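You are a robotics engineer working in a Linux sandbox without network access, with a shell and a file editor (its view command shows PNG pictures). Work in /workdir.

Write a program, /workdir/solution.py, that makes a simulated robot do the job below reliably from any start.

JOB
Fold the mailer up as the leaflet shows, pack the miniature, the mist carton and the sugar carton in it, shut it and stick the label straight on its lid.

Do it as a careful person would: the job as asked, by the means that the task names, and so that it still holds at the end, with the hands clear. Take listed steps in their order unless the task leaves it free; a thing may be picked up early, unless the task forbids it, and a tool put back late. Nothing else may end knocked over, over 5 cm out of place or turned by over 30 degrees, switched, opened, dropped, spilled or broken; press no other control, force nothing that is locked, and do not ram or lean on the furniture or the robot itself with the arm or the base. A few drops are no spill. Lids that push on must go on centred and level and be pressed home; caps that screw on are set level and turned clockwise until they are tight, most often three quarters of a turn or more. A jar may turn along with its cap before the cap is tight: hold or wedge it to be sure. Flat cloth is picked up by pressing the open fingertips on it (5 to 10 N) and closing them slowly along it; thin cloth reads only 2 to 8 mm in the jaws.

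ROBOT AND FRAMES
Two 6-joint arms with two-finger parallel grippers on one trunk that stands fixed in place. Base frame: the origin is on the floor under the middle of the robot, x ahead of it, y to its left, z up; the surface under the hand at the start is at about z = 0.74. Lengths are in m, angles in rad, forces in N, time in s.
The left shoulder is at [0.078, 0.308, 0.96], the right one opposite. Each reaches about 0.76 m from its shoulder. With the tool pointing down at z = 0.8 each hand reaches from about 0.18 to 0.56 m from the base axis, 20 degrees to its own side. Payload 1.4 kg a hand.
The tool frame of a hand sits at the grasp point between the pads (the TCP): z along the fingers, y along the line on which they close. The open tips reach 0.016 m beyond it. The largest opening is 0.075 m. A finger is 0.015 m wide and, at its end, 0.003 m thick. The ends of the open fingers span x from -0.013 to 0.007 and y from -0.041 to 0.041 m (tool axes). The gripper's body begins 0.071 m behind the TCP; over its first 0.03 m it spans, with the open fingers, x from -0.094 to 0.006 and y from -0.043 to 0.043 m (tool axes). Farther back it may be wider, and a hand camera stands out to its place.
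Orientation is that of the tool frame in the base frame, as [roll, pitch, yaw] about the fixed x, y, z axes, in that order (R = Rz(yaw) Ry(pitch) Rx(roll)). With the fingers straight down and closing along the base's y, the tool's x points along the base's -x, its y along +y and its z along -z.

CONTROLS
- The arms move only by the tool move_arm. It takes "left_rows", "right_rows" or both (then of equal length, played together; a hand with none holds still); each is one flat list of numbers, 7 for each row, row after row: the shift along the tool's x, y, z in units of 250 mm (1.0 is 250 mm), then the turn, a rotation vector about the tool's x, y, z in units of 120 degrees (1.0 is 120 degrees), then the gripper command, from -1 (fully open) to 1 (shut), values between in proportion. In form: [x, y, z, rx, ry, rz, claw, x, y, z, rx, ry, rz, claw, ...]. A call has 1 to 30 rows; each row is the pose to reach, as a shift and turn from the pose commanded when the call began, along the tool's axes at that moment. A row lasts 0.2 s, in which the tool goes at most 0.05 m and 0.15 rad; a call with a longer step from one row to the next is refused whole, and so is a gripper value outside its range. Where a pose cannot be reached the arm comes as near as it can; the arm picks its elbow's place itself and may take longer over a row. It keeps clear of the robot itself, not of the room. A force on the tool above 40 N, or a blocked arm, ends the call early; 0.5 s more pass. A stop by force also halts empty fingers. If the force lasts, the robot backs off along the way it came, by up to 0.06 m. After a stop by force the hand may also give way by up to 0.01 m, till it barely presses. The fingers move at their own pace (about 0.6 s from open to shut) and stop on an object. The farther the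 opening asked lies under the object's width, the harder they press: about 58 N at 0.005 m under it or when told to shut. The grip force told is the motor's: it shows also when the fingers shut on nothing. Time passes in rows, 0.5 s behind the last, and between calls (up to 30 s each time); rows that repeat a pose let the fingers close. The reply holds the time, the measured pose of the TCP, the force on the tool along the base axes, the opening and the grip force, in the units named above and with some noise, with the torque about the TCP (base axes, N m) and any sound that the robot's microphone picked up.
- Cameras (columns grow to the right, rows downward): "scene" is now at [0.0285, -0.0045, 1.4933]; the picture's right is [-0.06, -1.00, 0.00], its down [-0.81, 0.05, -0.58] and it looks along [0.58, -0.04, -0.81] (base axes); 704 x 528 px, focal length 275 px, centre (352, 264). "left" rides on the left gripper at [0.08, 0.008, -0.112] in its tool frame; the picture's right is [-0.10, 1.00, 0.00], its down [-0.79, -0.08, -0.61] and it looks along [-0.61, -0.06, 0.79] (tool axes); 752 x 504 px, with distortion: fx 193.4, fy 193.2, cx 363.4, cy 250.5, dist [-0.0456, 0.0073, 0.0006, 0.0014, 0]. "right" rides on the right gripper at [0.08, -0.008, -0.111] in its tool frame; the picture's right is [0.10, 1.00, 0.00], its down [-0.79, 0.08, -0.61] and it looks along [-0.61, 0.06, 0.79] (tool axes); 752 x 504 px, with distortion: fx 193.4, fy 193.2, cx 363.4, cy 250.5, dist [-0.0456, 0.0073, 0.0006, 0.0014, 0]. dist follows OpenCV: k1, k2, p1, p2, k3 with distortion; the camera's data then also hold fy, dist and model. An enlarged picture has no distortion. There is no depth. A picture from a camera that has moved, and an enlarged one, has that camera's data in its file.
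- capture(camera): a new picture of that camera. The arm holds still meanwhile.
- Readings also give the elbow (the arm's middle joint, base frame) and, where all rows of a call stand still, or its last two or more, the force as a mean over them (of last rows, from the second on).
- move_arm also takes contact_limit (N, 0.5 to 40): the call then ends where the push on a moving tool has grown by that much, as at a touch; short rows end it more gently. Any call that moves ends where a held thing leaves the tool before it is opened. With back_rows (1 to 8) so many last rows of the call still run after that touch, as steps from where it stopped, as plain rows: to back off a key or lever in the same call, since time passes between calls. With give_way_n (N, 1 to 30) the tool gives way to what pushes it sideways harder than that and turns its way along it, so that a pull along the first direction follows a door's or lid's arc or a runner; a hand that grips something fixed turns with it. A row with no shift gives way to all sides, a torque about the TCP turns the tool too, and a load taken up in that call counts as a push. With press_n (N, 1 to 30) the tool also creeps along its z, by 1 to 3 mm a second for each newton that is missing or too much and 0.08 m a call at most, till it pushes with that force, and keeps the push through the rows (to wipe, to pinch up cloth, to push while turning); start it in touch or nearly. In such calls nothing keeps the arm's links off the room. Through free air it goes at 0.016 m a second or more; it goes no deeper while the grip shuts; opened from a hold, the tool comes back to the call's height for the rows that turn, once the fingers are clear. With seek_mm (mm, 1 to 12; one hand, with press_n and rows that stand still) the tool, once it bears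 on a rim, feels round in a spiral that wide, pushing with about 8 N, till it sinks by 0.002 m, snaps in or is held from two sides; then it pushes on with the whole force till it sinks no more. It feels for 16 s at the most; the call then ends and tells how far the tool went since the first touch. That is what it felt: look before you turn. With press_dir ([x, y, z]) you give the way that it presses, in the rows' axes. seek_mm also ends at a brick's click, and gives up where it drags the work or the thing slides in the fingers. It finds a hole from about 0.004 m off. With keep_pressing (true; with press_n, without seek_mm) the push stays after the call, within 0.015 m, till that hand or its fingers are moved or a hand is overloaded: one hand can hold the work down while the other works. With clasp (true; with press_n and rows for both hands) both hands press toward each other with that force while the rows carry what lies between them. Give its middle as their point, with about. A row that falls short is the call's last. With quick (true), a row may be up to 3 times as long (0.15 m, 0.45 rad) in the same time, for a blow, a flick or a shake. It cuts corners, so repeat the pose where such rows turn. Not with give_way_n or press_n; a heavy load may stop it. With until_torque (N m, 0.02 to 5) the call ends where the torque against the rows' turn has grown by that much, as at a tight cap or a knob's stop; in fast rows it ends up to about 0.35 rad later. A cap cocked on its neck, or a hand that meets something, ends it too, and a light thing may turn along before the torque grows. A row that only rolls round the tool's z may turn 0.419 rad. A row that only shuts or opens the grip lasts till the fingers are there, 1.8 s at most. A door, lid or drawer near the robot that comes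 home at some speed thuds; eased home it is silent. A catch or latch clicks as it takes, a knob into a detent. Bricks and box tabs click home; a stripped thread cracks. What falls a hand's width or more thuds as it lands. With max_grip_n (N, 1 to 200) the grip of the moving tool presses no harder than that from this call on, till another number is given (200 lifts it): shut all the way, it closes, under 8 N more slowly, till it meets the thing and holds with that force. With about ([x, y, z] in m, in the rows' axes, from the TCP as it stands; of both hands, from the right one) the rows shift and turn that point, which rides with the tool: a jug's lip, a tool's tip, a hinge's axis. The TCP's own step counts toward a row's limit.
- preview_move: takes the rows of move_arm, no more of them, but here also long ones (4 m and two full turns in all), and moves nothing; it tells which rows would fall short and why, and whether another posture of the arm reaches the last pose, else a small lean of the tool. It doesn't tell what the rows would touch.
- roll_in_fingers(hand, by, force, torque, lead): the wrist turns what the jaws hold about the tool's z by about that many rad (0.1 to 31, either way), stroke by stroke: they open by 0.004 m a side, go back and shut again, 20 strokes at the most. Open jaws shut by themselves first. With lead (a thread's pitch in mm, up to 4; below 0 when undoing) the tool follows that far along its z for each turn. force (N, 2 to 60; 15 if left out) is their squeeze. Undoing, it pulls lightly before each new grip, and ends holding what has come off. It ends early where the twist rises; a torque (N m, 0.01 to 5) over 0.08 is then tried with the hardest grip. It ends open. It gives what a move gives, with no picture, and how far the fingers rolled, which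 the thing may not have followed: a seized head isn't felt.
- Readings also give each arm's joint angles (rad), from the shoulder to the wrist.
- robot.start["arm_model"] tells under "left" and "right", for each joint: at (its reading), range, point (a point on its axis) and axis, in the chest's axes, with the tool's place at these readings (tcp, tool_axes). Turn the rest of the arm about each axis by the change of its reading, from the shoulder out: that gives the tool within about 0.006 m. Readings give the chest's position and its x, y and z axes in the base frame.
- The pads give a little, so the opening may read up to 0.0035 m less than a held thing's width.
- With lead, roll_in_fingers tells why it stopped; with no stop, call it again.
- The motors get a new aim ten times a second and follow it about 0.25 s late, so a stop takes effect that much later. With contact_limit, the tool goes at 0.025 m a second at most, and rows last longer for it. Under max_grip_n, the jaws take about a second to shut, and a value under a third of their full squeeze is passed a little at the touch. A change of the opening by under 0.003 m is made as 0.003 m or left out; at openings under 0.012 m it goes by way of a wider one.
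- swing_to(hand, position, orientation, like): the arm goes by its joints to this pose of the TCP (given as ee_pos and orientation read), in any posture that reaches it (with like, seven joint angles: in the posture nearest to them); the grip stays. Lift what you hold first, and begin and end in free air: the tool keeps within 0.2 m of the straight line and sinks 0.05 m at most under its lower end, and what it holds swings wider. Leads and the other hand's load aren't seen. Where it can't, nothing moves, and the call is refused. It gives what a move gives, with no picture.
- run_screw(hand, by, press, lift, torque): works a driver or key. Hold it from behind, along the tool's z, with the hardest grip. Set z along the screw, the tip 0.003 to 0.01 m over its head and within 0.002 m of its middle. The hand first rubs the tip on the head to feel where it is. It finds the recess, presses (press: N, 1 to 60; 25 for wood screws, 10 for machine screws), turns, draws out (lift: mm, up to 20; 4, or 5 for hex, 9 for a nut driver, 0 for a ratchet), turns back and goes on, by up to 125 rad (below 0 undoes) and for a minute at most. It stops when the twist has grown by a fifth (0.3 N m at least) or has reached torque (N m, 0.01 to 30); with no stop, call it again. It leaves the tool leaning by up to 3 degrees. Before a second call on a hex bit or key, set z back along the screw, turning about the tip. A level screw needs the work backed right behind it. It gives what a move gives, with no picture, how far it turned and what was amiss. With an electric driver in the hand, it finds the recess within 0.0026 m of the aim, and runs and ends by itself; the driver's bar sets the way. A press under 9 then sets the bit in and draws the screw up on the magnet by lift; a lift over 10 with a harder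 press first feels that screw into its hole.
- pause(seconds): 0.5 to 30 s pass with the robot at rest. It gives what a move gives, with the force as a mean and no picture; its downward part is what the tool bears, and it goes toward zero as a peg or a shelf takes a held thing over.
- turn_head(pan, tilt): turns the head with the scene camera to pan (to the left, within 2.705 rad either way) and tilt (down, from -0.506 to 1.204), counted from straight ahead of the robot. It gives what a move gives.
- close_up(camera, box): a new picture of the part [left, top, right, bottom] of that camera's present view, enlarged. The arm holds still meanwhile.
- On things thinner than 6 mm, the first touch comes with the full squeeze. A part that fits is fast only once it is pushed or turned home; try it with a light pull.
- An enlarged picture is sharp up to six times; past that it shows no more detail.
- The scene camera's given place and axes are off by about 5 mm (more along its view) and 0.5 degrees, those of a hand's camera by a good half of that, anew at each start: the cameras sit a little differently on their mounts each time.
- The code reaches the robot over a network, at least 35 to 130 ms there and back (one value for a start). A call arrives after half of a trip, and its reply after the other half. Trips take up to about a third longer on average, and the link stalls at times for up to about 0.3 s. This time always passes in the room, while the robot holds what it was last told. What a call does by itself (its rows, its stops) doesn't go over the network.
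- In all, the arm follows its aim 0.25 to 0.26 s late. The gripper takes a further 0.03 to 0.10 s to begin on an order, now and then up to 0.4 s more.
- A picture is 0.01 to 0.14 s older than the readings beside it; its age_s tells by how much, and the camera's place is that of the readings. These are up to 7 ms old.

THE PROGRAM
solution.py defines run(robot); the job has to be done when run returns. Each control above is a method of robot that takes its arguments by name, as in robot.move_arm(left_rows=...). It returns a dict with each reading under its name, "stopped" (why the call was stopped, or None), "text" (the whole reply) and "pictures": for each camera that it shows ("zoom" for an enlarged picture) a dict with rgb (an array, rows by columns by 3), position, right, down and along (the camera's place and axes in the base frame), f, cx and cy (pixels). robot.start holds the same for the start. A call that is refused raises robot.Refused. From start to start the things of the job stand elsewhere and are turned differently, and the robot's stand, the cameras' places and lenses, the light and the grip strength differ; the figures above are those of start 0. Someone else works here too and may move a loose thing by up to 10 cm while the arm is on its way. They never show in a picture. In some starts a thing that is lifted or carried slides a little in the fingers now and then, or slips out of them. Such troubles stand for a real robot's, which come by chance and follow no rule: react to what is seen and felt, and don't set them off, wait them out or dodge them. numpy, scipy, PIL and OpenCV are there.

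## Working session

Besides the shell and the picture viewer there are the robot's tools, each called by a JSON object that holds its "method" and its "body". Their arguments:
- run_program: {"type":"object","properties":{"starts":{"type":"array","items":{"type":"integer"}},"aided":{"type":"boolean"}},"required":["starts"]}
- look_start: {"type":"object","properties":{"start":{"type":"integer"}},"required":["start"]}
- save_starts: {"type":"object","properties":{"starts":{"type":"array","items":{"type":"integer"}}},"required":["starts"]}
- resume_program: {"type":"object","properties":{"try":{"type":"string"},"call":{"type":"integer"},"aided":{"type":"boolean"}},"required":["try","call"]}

Start 0 reads:
t: 0.0
left_ee_pos: [0.2872, 0.4245, 0.9551]
left_orientation: [3.129, -0.003, -3.138]
left_contact_force: [-0.1, 0.0, -0.7]
left_moment: [0.0, 0.01, 0.01]
left_gripper_width: 0.075
left_gripper_force: 0.0
left_joint angles: [-0.424, 0.103, 0.0, 1.817, 1.22, 1.583, -0.421]
left_elbow: [0.1029, 0.3189, 1.2231]
right_ee_pos: [0.3677, -0.2678, 0.9555]
right_orientation: [3.136, 0.003, 3.14]
right_contact_force: [0.5, -0.2, -0.4]
right_moment: [-0.02, 0.01, 0.01]
right_gripper_width: 0.075
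right_gripper_force: 0.0
right_joint angles: [0.089, 0.309, 0.0, 1.562, 1.265, 1.566, 0.089]
right_elbow: [0.1601, -0.291, 1.2111]
chest position: [-0.0001, 0.0, 0.96]
chest axes: [[1.0, -0.0004, 0.0], [0.0004, 1.0, 0.0], [0.0, 0.0, 1.0]]
head pan, tilt: [-0.061, 0.953]
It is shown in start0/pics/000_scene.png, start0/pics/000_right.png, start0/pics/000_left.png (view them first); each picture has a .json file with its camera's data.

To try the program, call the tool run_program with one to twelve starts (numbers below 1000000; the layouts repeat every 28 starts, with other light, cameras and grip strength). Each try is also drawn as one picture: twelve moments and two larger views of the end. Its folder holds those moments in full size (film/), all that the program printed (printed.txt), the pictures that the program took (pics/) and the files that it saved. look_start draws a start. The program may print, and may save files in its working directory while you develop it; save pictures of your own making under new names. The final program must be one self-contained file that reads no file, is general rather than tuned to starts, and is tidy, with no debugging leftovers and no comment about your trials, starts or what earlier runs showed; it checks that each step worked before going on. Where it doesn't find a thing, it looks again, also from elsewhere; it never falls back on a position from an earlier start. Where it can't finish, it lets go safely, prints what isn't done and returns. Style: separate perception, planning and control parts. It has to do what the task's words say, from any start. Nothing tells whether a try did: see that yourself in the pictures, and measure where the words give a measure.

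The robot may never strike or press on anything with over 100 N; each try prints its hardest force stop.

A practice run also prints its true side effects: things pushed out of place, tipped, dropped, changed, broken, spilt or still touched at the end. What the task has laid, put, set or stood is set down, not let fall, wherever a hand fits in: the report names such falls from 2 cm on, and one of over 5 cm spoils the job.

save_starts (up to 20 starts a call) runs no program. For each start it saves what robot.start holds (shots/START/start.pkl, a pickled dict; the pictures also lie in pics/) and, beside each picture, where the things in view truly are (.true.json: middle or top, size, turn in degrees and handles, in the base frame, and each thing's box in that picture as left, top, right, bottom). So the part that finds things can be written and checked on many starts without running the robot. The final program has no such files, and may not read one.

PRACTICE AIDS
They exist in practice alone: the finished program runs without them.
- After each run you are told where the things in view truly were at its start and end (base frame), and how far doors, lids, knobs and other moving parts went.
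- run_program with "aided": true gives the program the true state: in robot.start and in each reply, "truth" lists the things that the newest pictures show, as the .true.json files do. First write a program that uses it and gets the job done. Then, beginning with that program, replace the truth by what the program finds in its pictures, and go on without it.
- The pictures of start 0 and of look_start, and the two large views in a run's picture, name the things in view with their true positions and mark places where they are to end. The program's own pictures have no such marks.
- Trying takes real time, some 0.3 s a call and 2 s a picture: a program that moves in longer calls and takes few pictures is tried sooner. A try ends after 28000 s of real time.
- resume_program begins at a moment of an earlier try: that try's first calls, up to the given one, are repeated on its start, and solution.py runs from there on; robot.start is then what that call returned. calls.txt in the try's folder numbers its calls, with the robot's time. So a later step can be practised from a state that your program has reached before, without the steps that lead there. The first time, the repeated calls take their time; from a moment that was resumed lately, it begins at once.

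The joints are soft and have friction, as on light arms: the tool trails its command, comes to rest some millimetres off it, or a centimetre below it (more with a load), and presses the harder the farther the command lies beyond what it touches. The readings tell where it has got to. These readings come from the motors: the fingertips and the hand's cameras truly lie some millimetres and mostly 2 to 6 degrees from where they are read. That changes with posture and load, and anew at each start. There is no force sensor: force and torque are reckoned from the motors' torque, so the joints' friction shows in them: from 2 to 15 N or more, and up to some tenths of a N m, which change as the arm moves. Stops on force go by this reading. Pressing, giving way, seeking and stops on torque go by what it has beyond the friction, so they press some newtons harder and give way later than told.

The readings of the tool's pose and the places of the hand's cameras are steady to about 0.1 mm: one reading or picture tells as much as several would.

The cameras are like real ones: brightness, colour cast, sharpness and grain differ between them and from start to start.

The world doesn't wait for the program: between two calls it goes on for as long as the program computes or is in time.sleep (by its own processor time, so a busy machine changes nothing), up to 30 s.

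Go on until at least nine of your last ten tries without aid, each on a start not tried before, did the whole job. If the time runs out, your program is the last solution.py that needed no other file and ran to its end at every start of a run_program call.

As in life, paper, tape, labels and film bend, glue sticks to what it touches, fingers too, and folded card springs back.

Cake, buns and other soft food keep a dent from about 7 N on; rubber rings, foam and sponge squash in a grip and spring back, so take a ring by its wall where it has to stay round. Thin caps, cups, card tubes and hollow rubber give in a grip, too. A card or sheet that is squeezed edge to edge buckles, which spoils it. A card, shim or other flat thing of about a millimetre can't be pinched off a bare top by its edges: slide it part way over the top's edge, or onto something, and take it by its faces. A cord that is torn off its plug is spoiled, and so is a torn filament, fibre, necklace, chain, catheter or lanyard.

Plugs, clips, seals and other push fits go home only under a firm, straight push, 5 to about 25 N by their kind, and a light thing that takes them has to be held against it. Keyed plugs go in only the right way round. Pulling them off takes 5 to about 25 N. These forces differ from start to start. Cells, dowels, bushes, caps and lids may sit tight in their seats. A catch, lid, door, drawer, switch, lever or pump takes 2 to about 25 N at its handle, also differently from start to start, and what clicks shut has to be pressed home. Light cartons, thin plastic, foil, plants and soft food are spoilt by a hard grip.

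```bash
cd /workdir; ls -laR . | head -50; for f in start0/pics/*.json; do echo $f; cat $f; echo; done; nproc; free -g; python3 -c "import cv2, scipy, numpy; print(cv2.__version__, scipy.__version__, numpy.__version__)"; pip list 2>/dev/null
```

```text
.:
total 16
drwxr-xr-x  4 agent agent 4096 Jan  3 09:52 .
drwxr-xr-x 22 root  root  4096 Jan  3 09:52 ..
drwxr-xr-x  2 agent agent 4096 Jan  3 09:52 pics
drwxr-xr-x  3 agent agent 4096 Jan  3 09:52 start0

./pics:
total 8
drwxr-xr-x 2 agent agent 4096 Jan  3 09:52 .
drwxr-xr-x 4 agent agent 4096 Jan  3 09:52 ..

./start0:
total 12
drwxr-xr-x 3 agent agent 4096 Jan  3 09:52 .
drwxr-xr-x 4 agent agent 4096 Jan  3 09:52 ..
drwxr-xr-x 2 agent agent 4096 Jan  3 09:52 pics

./start0/pics:
total 1560
drwxr-xr-x 2 agent agent   4096 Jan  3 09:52 .
drwxr-xr-x 3 agent agent   4096 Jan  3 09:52 ..
-rw-r--r-- 1 agent agent    276 Jan  1  1970 000_left.json
-rw-r--r-- 1 agent agent 501658 Jan  1  1970 000_left.png
-rw-r--r-- 1 agent agent    275 Jan  1  1970 000_right.json
-rw-r--r-- 1 agent agent 547377 Jan  1  1970 000_right.png
-rw-r--r-- 1 agent agent    198 Jan  1  1970 000_scene.json
-rw-r--r-- 1 agent agent 521300 Jan  1  1970 000_scene.png
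start0/pics/000_left.json
{"position": [0.2079, 0.431, 1.0672], "right": [0.0939, 0.9955, 0.0107], "down": [0.7901, -0.0811, 0.6076], "along": [0.6058, -0.0486, -0.7941], "f": 193.4, "cx": 363.4, "cy": 250.5, "fy": 193.2, "dist": [-0.0456, 0.0073, 0.0006, 0.0014, 0], "model": "radial", "age_s": 0.042}
start0/pics/000_right.json
{"position": [0.2871, -0.2765, 1.0665], "right": [-0.096, 0.9953, 0.0048], "down": [0.7855, 0.0728, 0.6145], "along": [0.6113, 0.0628, -0.789], "f": 193.4, "cx": 363.4, "cy": 250.5, "fy": 193.2, "dist": [-0.0456, 0.0073, 0.0006, 0.0014, 0], "model": "radial", "age_s": 0.024}
start0/pics/000_scene.json
{"position": [0.0285, -0.0045, 1.4933], "right": [-0.0609, -0.9981, 0.0], "down": [-0.8135, 0.0497, -0.5794], "along": [0.5783, -0.0353, -0.815], "f": 275.0, "cx": 352.0, "cy": 264.0, "age_s": 0.03}
2
               total        used        free      shared  buff/cache   available
Mem:               3           0           3           0           0           3
Swap:              0           0           0
4.12.0 1.16.1 2.3.5
```

View /workdir/start0/pics/000_scene.png

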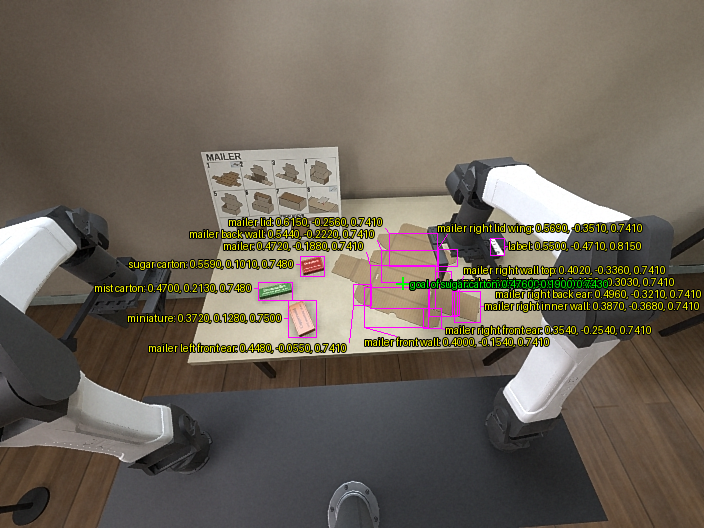

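View /workdir/start0/pics/000_right.png

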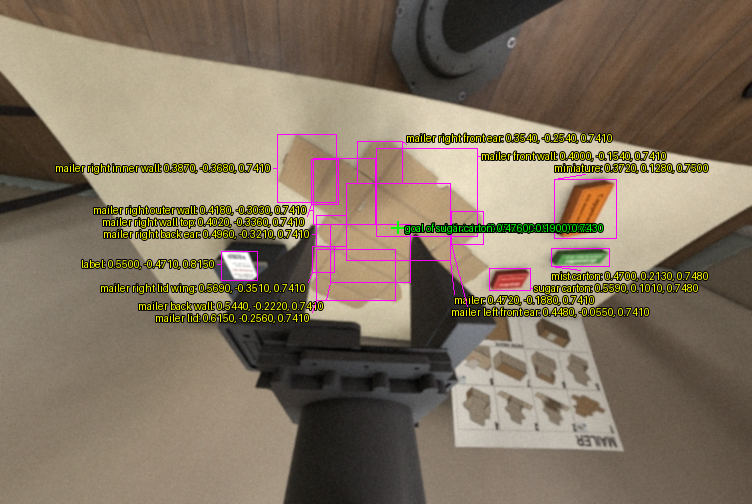

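View /workdir/start0/pics/000_left.png

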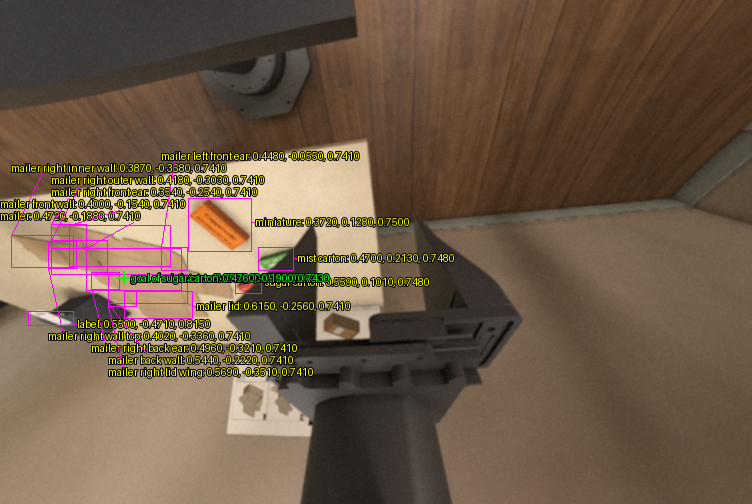

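{"method": "save_starts", "body": {"starts": [0,1,2,3,4,5,6,7,8,9,10,11,12,13,14,15,16,17,18,19]}}

```text
shots/0: start.pkl, pics/000_scene.true.json, pics/000_right.true.json, pics/000_left.true.json
shots/1: start.pkl, pics/000_scene.true.json, pics/000_right.true.json, pics/000_left.true.json
shots/2: start.pkl, pics/000_scene.true.json, pics/000_right.true.json, pics/000_left.true.json
shots/3: start.pkl, pics/000_scene.true.json, pics/000_right.true.json, pics/000_left.true.json
shots/4: start.pkl, pics/000_scene.true.json, pics/000_right.true.json, pics/000_left.true.json
shots/5: start.pkl, pics/000_scene.true.json, pics/000_right.true.json, pics/000_left.true.json
shots/6: start.pkl, pics/000_scene.true.json, pics/000_right.true.json, pics/000_left.true.json
shots/7: start.pkl, pics/000_scene.true.json, pics/000_right.true.json, pics/000_left.true.json
shots/8: start.pkl, pics/000_scene.true.json, pics/000_right.true.json, pics/000_left.true.json
shots/9: start.pkl, pics/000_scene.true.json, pics/000_right.true.json, pics/000_left.true.json
shots/10: start.pkl, pics/000_scene.true.json, pics/000_right.true.json, pics/000_left.true.json
shots/11: start.pkl, pics/000_scene.true.json, pics/000_right.true.json, pics/000_left.true.json
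shots/12: start.pkl, pics/000_scene.true.json, pics/000_right.true.json, pics/000_left.true.json
shots/13: start.pkl, pics/000_scene.true.json, pics/000_right.true.json, pics/000_left.true.json
shots/14: start.pkl, pics/000_scene.true.json, pics/000_right.true.json, pics/000_left.true.json
shots/15: start.pkl, pics/000_scene.true.json, pics/000_right.true.json, pics/000_left.true.json
shots/16: start.pkl, pics/000_scene.true.json, pics/000_right.true.json, pics/000_left.true.json
shots/17: start.pkl, pics/000_scene.true.json, pics/000_right.true.json, pics/000_left.true.json
shots/18: start.pkl, pics/000_scene.true.json, pics/000_right.true.json, pics/000_left.true.json
shots/19: start.pkl, pics/000_scene.true.json, pics/000_right.true.json, pics/000_left.true.json
```

```bash
cd /workdir; cat > solution.py <<'EOF'
import numpy as np
def run(robot):
    s = robot.start
    for k,v in s.items():
        if k!='pictures': print(k, ':', v)
    r = robot.close_up(camera='scene', box=[195,140,345,240])
    print(r['text'])
    r = robot.close_up(camera='scene', box=[200,155,275,215])
    r = robot.close_up(camera='scene', box=[268,155,343,215])
    r = robot.close_up(camera='scene', box=[205,195,345,250])
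    r = robot.close_up(camera='scene', box=[320,200,520,350])
    r = robot.close_up(camera='scene', box=[240,240,350,345])
    r = robot.close_up(camera='scene', box=[465,220,535,280])
    r = robot.close_up(camera='right', box=[190,220,290,300])
    r = robot.close_up(camera='right', box=[440,310,640,460])
    r = robot.close_up(camera='right', box=[260,120,520,320])
EOF
```

```text
(no output)
```

{"method": "run_program", "body": {"starts": [0], "aided": true}}

```text
start 0: the program ran to its end; ended at 1 s after 10 calls; force stops 0; side effects: none; picture: runs/002_start0/film.png
truly, at the start (base frame, m): mailer middle [0.472, -0.188, 0.741], turned -115.0 degrees; miniature middle [0.372, 0.128, 0.75], turned 23.0 degrees; mailer inside top [0.476, -0.19, 0.743], turned -115.0 degrees; mist carton middle [0.47, 0.213, 0.748], turned -78.0 degrees; sugar carton middle [0.559, 0.101, 0.748], turned -76.0 degrees; label middle [0.55, -0.471, 0.815], turned -84.0 degrees; mailer right front ear middle [0.354, -0.254, 0.741], turned to -0.0 degrees (shut 90.0, open 0.0); mailer right outer wall middle [0.418, -0.303, 0.741], turned to -0.0 degrees (shut 90.0, open 0.0); mailer right wall top middle [0.402, -0.336, 0.741], turned to -0.0 degrees (shut 90.0, open 0.0); mailer right inner wall middle [0.387, -0.368, 0.741], turned to -0.0 degrees (shut 90.0, open 0.0); mailer front wall middle [0.4, -0.154, 0.741], turned to 0.0 degrees (shut 90.0, open 0.0); mailer right back ear middle [0.496, -0.321, 0.741], turned to 0.0 degrees (shut 90.0, open 0.0); mailer back wall middle [0.544, -0.222, 0.741], turned to -0.0 degrees (shut 90.0, open 0.0); mailer right lid wing middle [0.569, -0.351, 0.741], turned to 0.0 degrees (shut 90.0, open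 0.0); mailer left front ear middle [0.448, -0.055, 0.741], turned to -0.0 degrees (shut 90.0, open 0.0); mailer lid middle [0.615, -0.256, 0.741], turned to -0.0 degrees (shut 90.0, open 0.0)
truly, at the end (base frame, m): mailer middle [0.472, -0.188, 0.741], turned -115.0 degrees; miniature middle [0.372, 0.128, 0.75], turned 23.0 degrees; mailer inside top [0.476, -0.19, 0.743], turned -115.0 degrees; mist carton middle [0.47, 0.213, 0.748], turned -78.0 degrees; sugar carton middle [0.559, 0.101, 0.748], turned -76.0 degrees; label middle [0.55, -0.471, 0.815], turned -84.0 degrees; mailer right front ear middle [0.354, -0.254, 0.741], turned to -0.0 degrees (shut 90.0, open 0.0); mailer right outer wall middle [0.418, -0.303, 0.741], turned to -0.0 degrees (shut 90.0, open 0.0); mailer right wall top middle [0.402, -0.336, 0.741], turned to -0.0 degrees (shut 90.0, open 0.0); mailer right inner wall middle [0.387, -0.368, 0.741], turned to -0.0 degrees (shut 90.0, open 0.0); mailer front wall middle [0.4, -0.154, 0.741], turned to 0.0 degrees (shut 90.0, open 0.0); mailer right back ear middle [0.496, -0.321, 0.741], turned to 0.0 degrees (shut 90.0, open 0.0); mailer back wall middle [0.544, -0.222, 0.741], turned to -0.0 degrees (shut 90.0, open 0.0); mailer right lid wing middle [0.569, -0.351, 0.741], turned to 0.0 degrees (shut 90.0, open 0.0); mailer left front ear middle [0.448, -0.055, 0.741], turned to -0.0 degrees (shut 90.0, open 0.0); mailer lid middle [0.615, -0.256, 0.741], turned to -0.0 degrees (shut 90.0, open 0.0)
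truly, parts that move: mailer right front ear turns from 90 (shut) to 0 (open) degrees: -0 at the start, -0 to -0 on the way, -0 at the end; mailer right outer wall turns from 90 (shut) to 0 (open) degrees: -0 at the start, -0 to -0 on the way, -0 at the end; mailer right wall top turns from 90 (shut) to 0 (open) degrees: -0 at the start, -0 to -0 on the way, -0 at the end; mailer right inner wall turns from 90 (shut) to 0 (open) degrees: -0 at the start, -0 to -0 on the way, -0 at the end; mailer front wall turns from 90 (shut) to 0 (open) degrees: 0 at the start, 0 to 0 on the way, 0 at the end; mailer right back ear turns from 90 (shut) to 0 (open) degrees: 0 at the start, 0 to 0 on the way, 0 at the end; mailer back wall turns from 90 (shut) to 0 (open) degrees: -0 at the start, -0 to -0 on the way, -0 at the end; mailer right lid wing turns from 90 (shut) to 0 (open) degrees: 0 at the start, 0 to 0 on the way, 0 at the end
ves': 'turns', 'axis': [-0.9, 0.43, 0.0], 'pivot': [0.507, -0.304, 0.741], 'now': 0.0, 'shut_open': [90.0, 0.0]}, {'name': 'mailer back wall', 'centre': [0.544, -0.222, 0.741], 'moves': 'turns', 'axis': [-0.43, -0.9, 0.0], 'pivot': [0.514, -0.208, 0.741], 'now': -0.0, 'shut_open': [90.0, 0.0]}, {'name': 'mailer right lid wing', 'centre': [0.569, -0.351, 0.741], 'handles': [[0.565, -0.378, 0.741]], 'moves': 'turns', 'axis': [-0.9, 0.43, 0.0], 'pivot': [0.579, -0.329, 0.741], 'now': 0.0, 'shut_open': [90.0, 0.0]}, {'name': 'mailer left front ear', 'centre': [0.448, -0.055, 0.741], 'handles': [[0.458, -0.043, 0.741]], 'moves': 'turns', 'axis': [0.9, -0.43, 0.0], 'pivot': [0.438, -0.072, 0.741], 'now': -0.0, 'shut_open': [90.0, 0.0]}, {'name': 'mailer lid', 'centre': [0.615, -0.256, 0.741], 'moves': 'turns', 'axis': [-0.43, -0.9, 0.0], 'pivot': [0.575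, -0.236, 0.741], 'now': -0.0, 'shut_open': [90.0, 0.0]}]
arm_model : {'left': {'at': [-0.42464, 0.1028, 0.0, 1.81706, 1.21964, 1.58301, -0.42045], 'range': [[-2.58309, 3.01942], [-1.53589, 2.05949], [0.0, 0.0], [0.03491, 3.05433], [-1.53589, 1.53589], [0.03491, 3.10669], [-2.05949, 2.05949]], 'point': [[0.06, 0.3, -0.0409], [0.0782, 0.3082, 0.0], [0.0782, 0.3082, 0.0], [0.1029, 0.3194, 0.2626], [0.3314, 0.4227, 0.2352], [0.3675, 0.4391, 0.1613], [0.3314, 0.4232, 0.1259]], 'axis': [[0.0, 0.0, -1.0], [-0.412, 0.9112, 0.0], [0.0, 0.0, 0.0], [-0.412, 0.9112, 0.0], [-0.412, 0.9112, 0.0], [0.9112, 0.412, 0.0021], [0.0031, -0.012, 0.9999]], 'slides': [False, False, False, False, False, False, False], 'tcp': [0.287, 0.4246, -0.005], 'tool_axes': [[-1.0, -0.0042, 0.0031], [-0.0042, 0.9999, 0.012], [-0.0031, 0.012, -0.9999]]}, 'right': {'at': [0.08866, 0.30927, 0.0, 1.56277, 1.26467, 1.56521, 0.08954], 'range': [[-2.58309, 3.01942], [-1.53589, 2.05949], [0.0, 0.0], [0.03491, 3.05433], [-1.53589, 1.53589], [0.03491, 3.10669], [-2.05949, 2.05949]], 'point': [[0.06, -0.3, -0.0409], [0.0799, -0.2982, 0.0], [0.0799, -0.2982, 0.0], [0.16, -0.2911, 0.2515], [0.4108, -0.2688, 0.2361], [0.4505, -0.2653, 0.1623], [0.4113, -0.2686, 0.1268]], 'axis': [[0.0, 0.0, 1.0], [-0.0885, 0.9961, 0.0], [0.0, 0.0, 0.0], [-0.0885, 0.9961, 0.0], [-0.0885, 0.9961, 0.0], [-0.9961, -0.0885, -0.0049], [0.0043, 0.0061, -1.0]], 'slides': [False, False, False, False, False, False, False], 'tcp': [0.3678, -0.2677, -0.0044], 'tool_axes': [[-1.0, 0.0009, -0.0043], [0.0008, 1.0, 0.0061], [0.0043, 0.0061, -1.0]]}}
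4.69 times; it has an f, cx and cy of its own
```

```bash
cd /workdir; ls -R runs | head -60; cat runs/002_start0/printed.txt | cut -c1-6000; cat runs/002_start0/calls.txt; cat shots/0/pics/000_scene.true.json
```

```text
runs:
002_start0

runs/002_start0:
calls.txt
film
film.png
pics
printed.txt
solution.py

runs/002_start0/film:
00_0s.png
01_0s.png
02_0s.png
03_0s.png
04_0s.png
05_0s.png
06_1s.png
07_1s.png
08_1s.png
09_1s.png
10_1s.png
11_1s.png

runs/002_start0/pics:
000_left.json
000_left.png
000_right.json
000_right.png
000_scene.json
000_scene.png
001_zoom.json
001_zoom.png
002_zoom.json
002_zoom.png
003_zoom.json
003_zoom.png
004_zoom.json
004_zoom.png
005_zoom.json
005_zoom.png
006_zoom.json
006_zoom.png
007_zoom.json
007_zoom.png
008_zoom.json
008_zoom.png
009_zoom.json
009_zoom.png
010_zoom.json
010_zoom.png
stopped : None
text : t: 0.0
left_ee_pos: [0.2872, 0.4245, 0.9551]
left_orientation: [3.129, -0.003, -3.138]
left_contact_force: [-0.1, 0.0, -0.7]
left_moment: [0.0, 0.01, 0.01]
left_gripper_width: 0.075
left_gripper_force: 0.0
left_joint angles: [-0.424, 0.103, 0.0, 1.817, 1.22, 1.583, -0.421]
left_elbow: [0.1029, 0.3189, 1.2231]
right_ee_pos: [0.3677, -0.2678, 0.9555]
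right_orientation: [3.136, 0.003, 3.14]
right_contact_force: [0.5, -0.2, -0.4]
right_moment: [-0.02, 0.01, 0.01]
right_gripper_width: 0.075
right_gripper_force: 0.0
right_joint angles: [0.089, 0.309, 0.0, 1.562, 1.265, 1.566, 0.089]
right_elbow: [0.1601, -0.291, 1.2111]
chest position: [-0.0001, 0.0, 0.96]
chest axes: [[1.0, -0.0004, 0.0], [0.0004, 1.0, 0.0], [0.0, 0.0, 1.0]]
head pan, tilt: [-0.061, 0.953]
t : 0.0
left_ee_pos : [0.2872, 0.4245, 0.9551]
left_orientation : [3.129, -0.003, -3.138]
left_contact_force : [-0.1, 0.0, -0.7]
left_moment : [0.0, 0.01, 0.01]
left_gripper_width : 0.075
left_gripper_force : 0.0
left_joint angles : [-0.424, 0.103, 0.0, 1.817, 1.22, 1.583, -0.421]
left_elbow : [0.1029, 0.3189, 1.2231]
right_ee_pos : [0.3677, -0.2678, 0.9555]
right_orientation : [3.136, 0.003, 3.14]
right_contact_force : [0.5, -0.2, -0.4]
right_moment : [-0.02, 0.01, 0.01]
right_gripper_width : 0.075
right_gripper_force : 0.0
right_joint angles : [0.089, 0.309, 0.0, 1.562, 1.265, 1.566, 0.089]
right_elbow : [0.1601, -0.291, 1.2111]
chest position : [-0.0001, 0.0, 0.96]
chest axes : [[1.0, -0.0004, 0.0], [0.0004, 1.0, 0.0], [0.0, 0.0, 1.0]]
head pan, tilt : [-0.061, 0.953]
truth : [{'name': 'mailer', 'centre': [0.472, -0.188, 0.741], 'size': [0.186, 0.093, 0.003], 'yaw': -115.0, 'tilt': 0, 'foot_top_z': [0.74, 0.743]}, {'name': 'miniature', 'centre': [0.372, 0.128, 0.75], 'size': [0.098, 0.048, 0.02], 'yaw': 23.0, 'tilt': 0, 'foot_top_z': [0.74, 0.76]}, {'name': 'mailer inside', 'top': [0.476, -0.19, 0.743], 'size': [0.142, 0.066], 'yaw': -115.0}, {'name': 'mist carton', 'centre': [0.47, 0.213, 0.748], 'size': [0.098, 0.03, 0.017], 'yaw': -78.0, 'tilt': 0, 'foot_top_z': [0.74, 0.757]}, {'name': 'sugar carton', 'centre': [0.559, 0.101, 0.748], 'size': [0.07, 0.05, 0.016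], 'yaw': -76.0, 'tilt': 0, 'foot_top_z': [0.74, 0.756]}, {'name': 'label', 'centre': [0.55, -0.471, 0.815], 'size': [0.048, 0.066, 0.0], 'yaw': -84.0, 'tilt': 0, 'foot_top_z': [0.815, 0.816]}, {'name': 'mailer right front ear', 'centre': [0.354, -0.254, 0.741], 'handles': [[0.351, -0.268, 0.741]], 'moves': 'turns', 'axis': [-0.9, 0.43, 0.0], 'pivot': [0.361, -0.235, 0.741], 'now': -0.0, 'shut_open': [90.0, 0.0]}, {'name': 'mailer right outer wall', 'centre': [0.418, -0.303, 0.741], 'moves': 'turns', 'axis': [-0.9, 0.43, 0.0], 'pivot': [0.432, -0.272, 0.741], 'now': -0.0, 'shut_open': [90.0, 0.0]}, {'name': 'mailer right wall top', 'centre': [0.402, -0.336, 0.741], 'moves': 'turns', 'axis': [-0.9, 0.43, 0.0], 'pivot': [0.403, -0.333, 0.741], 'now': -0.0, 'shut_open': [90.0, 0.0]}, {'name': 'mailer right inner wall', 'centre': [0.387, -0.368, 0.741], 'handles': [[0.376, -0.391, 0.741]], 'moves': 'turns', 'axis': [-0.9, 0.43, 0.0], 'pivot': [0.401, -0.339, 0.741], 'now': -0.0, 'shut_open': [90.0, 0.0]}, {'name': 'mailer front wall', 'centre': [0.4, -0.154, 0.741], 'moves': 'turns', 'axis': [0.43, 0.9, 0.0], 'pivot': [0.43, -0.168, 0.741], 'now': 0.0, 'shut_open': [90.0, 0.0]}, {'name': 'mailer right back ear', 'centre': [0.496, -0.321, 0.741], 'handles': [[0.486, -0.332, 0.741]], 'moves': 'turns', 'axis': [-0.9, 0.43, 0.0], 'pivot': [0.507, -0.304, 0.741], 'now': 0.0, 'shut_open': [90.0, 0.0]}, {'name': 'mailer back wall', 'centre': [0.544, -0.222, 0.741], 'moves': 'turns', 'axis': [-0.43, -0.9, 0.0], 'pivot': [0.514, -0.208, 0.741], 'now': -0.0, 'shut_open': [90.0, 0.0]}, {'name': 'mailer right lid wing', 'centre': [0.569, -0.351, 0.741], 'handles': [[0.565, -0.378, 0.741]], 'moves': 'turns', 'axis': [-0.9, 0.43, 0.0], 'pivot': [0.579, -0.329, 0.741], 'now': 0.0, 'shut_open':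 [90.0, 0.0]}, {'name': 'mailer left front ear', 'centre': [0.448, -0.055, 0.741], 'handles': [[0.458, -0.043, 0.741]], 'moves': 'turns', 'axis': [0.9, -0.43, 0.0], 'pivot': [0.438, -0.072, 0.741], 'now': -0.0, 'shut_open': [90.0, 0.0]}, {'name': 'mailer lid', 'centre': [0.615, -0.256, 0.741], 'moves': 'turns', 'axis': [-0.43, -0.9, 0.0], 'pivot': [0.575, -0.236, 0.741], 'now': -0.0, 'shut_open': [90.0, 0.0]}]
arm_model : {'left': {'at': [-0.42464, 0.1028, 0.0, 1.81706, 1.21964, 1.58301, -0.42045], 'range': [[-2.58309, 3.01942], [-1.53589, 2.05949], [0.0, 0.0], [0.03491, 3.05433], [-1.53589, 1.53589], [0.03491, 3.10669], [-2.05949, 2.05949]], 'point': [[0.06, 0.3, -0.0409], [0.0782, 0.3082, 0.0], [0.0782, 0.3082, 0.0], [0.1029, 0.3194, 0.2626], [0.3314, 0.4227, 0.2352], [0.3675, 0.4391, 0.1613], [0.3314, 0.4232, 0.1259]], 'axis': [[0.0, 0.0, -1.0], [-0.412, 0.9112, 0.0], [0.0, 0.0, 0.0], [-0.412, 0.9112, 0.0], [-0.412, 0.9112, 0.0], [0.9112, 0.412, 0.0021], [0.0031, -0.012, 0.9999]], 'slides': [False, False, False, False, False, False, False], 'tcp': [0.287, 0.4246, -0.005], 'tool_axes': [[-1.0, -0.0042, 0.0031], [-0.0042, 0.9999, 0.012], [-0.0031, 0.012, -0.9999]]}, 'right': {'at': [0.08866, 0.30927, 0.0, 1.56277, 1.26467, 1.56521, 0.08954], 'range': [[-2.58309, 3.01942], [-1.53589, 2.05949], [0.0, 0.0], [0.03491, 3.05433], [-1.53589, 1.53589], [0.03491, 3.10669], [-2.05949, 2.05949]], 'point': [[0.06, -0.3, -0.0409], [0.0799, -0.2982, 0.0], [0.0799, -0.2982, 0.0], [0.16, -0.2911, 0.2515], [0.4108, -0.2688, 0.2361], [0.4505, -0.2653, 0.1623], [0.4113, -0.2686, 0.1268]], 'axis': [[0.0, 0.0, 1.0], [-0.0885, 0.9961, 0.0], [0.0, 0.0, 0.0], [-0.0885, 0.9961, 0.0], [-0.0885, 0.9961, 0.0], [-0.9961, -0.0885, -0.0049], [0.0043, 0.0061, -1.0]], 'slides': [False, False, False, False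, False, False, False], 'tcp': [0.3678, -0.2677, -0.0044], 'tool_axes': [[-1.0, 0.0009, -0.0043], [0.0008, 1.0, 0.0061], [0.0043, 0.0061, -1.0]]}}
4.69 times; it has an f, cx and cy of its own
1 0.1 s close_up
2 0.1 s close_up
3 0.2 s close_up
4 0.3 s close_up
5 0.3 s close_up
6 0.4 s close_up
7 0.5 s close_up
8 0.5 s close_up
9 0.6 s close_up
10 0.7 s close_up
{"time_s": 0.0, "things": [{"name": "mailer", "centre": [0.472, -0.188, 0.741], "size": [0.186, 0.093, 0.003], "yaw": -115.0, "tilt": 0, "foot_top_z": [0.74, 0.743], "box": [370, 265, 435, 308]}, {"name": "miniature", "centre": [0.372, 0.128, 0.75], "size": [0.098, 0.048, 0.02], "yaw": 23.0, "tilt": 0, "foot_top_z": [0.74, 0.76], "box": [288, 300, 316, 337]}, {"name": "mailer inside", "top": [0.476, -0.19, 0.743], "size": [0.142, 0.066], "yaw": -115.0}, {"name": "mist carton", "centre": [0.47, 0.213, 0.748], "size": [0.098, 0.03, 0.017], "yaw": -78.0, "tilt": 0, "foot_top_z": [0.74, 0.757], "box": [258, 282, 292, 300]}, {"name": "sugar carton", "centre": [0.559, 0.101, 0.748], "size": [0.07, 0.05, 0.016], "yaw": -76.0, "tilt": 0, "foot_top_z": [0.74, 0.756], "box": [300, 256, 324, 276]}, {"name": "label", "centre": [0.55, -0.471, 0.815], "size": [0.048, 0.066, 0.0], "yaw": -84.0, "tilt": 0, "foot_top_z": [0.815, 0.816], "box": [490, 238, 504, 255]}, {"name": "mailer right front ear", "centre": [0.354, -0.254, 0.741], "handles": [[0.351, -0.268, 0.741]], "moves": "turns", "axis": [-0.9, 0.43, 0.0], "pivot": [0.361, -0.235, 0.741], "now": -0.0, "shut_open": [90.0, 0.0], "box": [423, 308, 441, 328]}, {"name": "mailer right outer wall", "centre": [0.418, -0.303, 0.741], "moves": "turns", "axis": [-0.9, 0.43, 0.0], "pivot": [0.432, -0.272, 0.741], "now": -0.0, "shut_open": [90.0, 0.0], "box": [429, 283, 457, 316]}, {"name":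 "mailer right wall top", "centre": [0.402, -0.336, 0.741], "moves": "turns", "axis": [-0.9, 0.43, 0.0], "pivot": [0.403, -0.333, 0.741], "now": -0.0, "shut_open": [90.0, 0.0], "box": [452, 291, 459, 315]}, {"name": "mailer right inner wall", "centre": [0.387, -0.368, 0.741], "handles": [[0.376, -0.391, 0.741]], "moves": "turns", "axis": [-0.9, 0.43, 0.0], "pivot": [0.401, -0.339, 0.741], "now": -0.0, "shut_open": [90.0, 0.0], "box": [454, 291, 480, 322]}, {"name": "mailer front wall", "centre": [0.4, -0.154, 0.741], "moves": "turns", "axis": [0.43, 0.9, 0.0], "pivot": [0.43, -0.168, 0.741], "now": 0.0, "shut_open": [90.0, 0.0], "box": [364, 287, 428, 327]}, {"name": "mailer right back ear", "centre": [0.496, -0.321, 0.741], "handles": [[0.486, -0.332, 0.741]], "moves": "turns", "axis": [-0.9, 0.43, 0.0], "pivot": [0.507, -0.304, 0.741], "now": 0.0, "shut_open": [90.0, 0.0], "box": [435, 271, 451, 286]}, {"name": "mailer back wall", "centre": [0.544, -0.222, 0.741], "moves": "turns", "axis": [-0.43, -0.9, 0.0], "pivot": [0.514, -0.208, 0.741], "now": -0.0, "shut_open": [90.0, 0.0], "box": [381, 250, 438, 282]}, {"name": "mailer right lid wing", "centre": [0.569, -0.351, 0.741], "handles": [[0.565, -0.378, 0.741]], "moves": "turns", "axis": [-0.9, 0.43, 0.0], "pivot": [0.579, -0.329, 0.741], "now": 0.0, "shut_open": [90.0, 0.0], "box": [437, 249, 457, 266]}, {"name": "mailer left front ear", "centre": [0.448, -0.055, 0.741], "handles": [[0.458, -0.043, 0.741]], "moves": "turns", "axis": [0.9, -0.43, 0.0], "pivot": [0.438, -0.072, 0.741], "now": -0.0, "shut_open": [90.0, 0.0], "box": [353, 284, 371, 305]}, {"name": "mailer lid", "centre": [0.615, -0.256, 0.741], "moves": "turns", "axis": [-0.43, -0.9, 0.0], "pivot": [0.575, -0.236, 0.741], "now": -0.0, "shut_open": [90.0,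 0.0], "box": [389, 233, 437, 266]}]}
```

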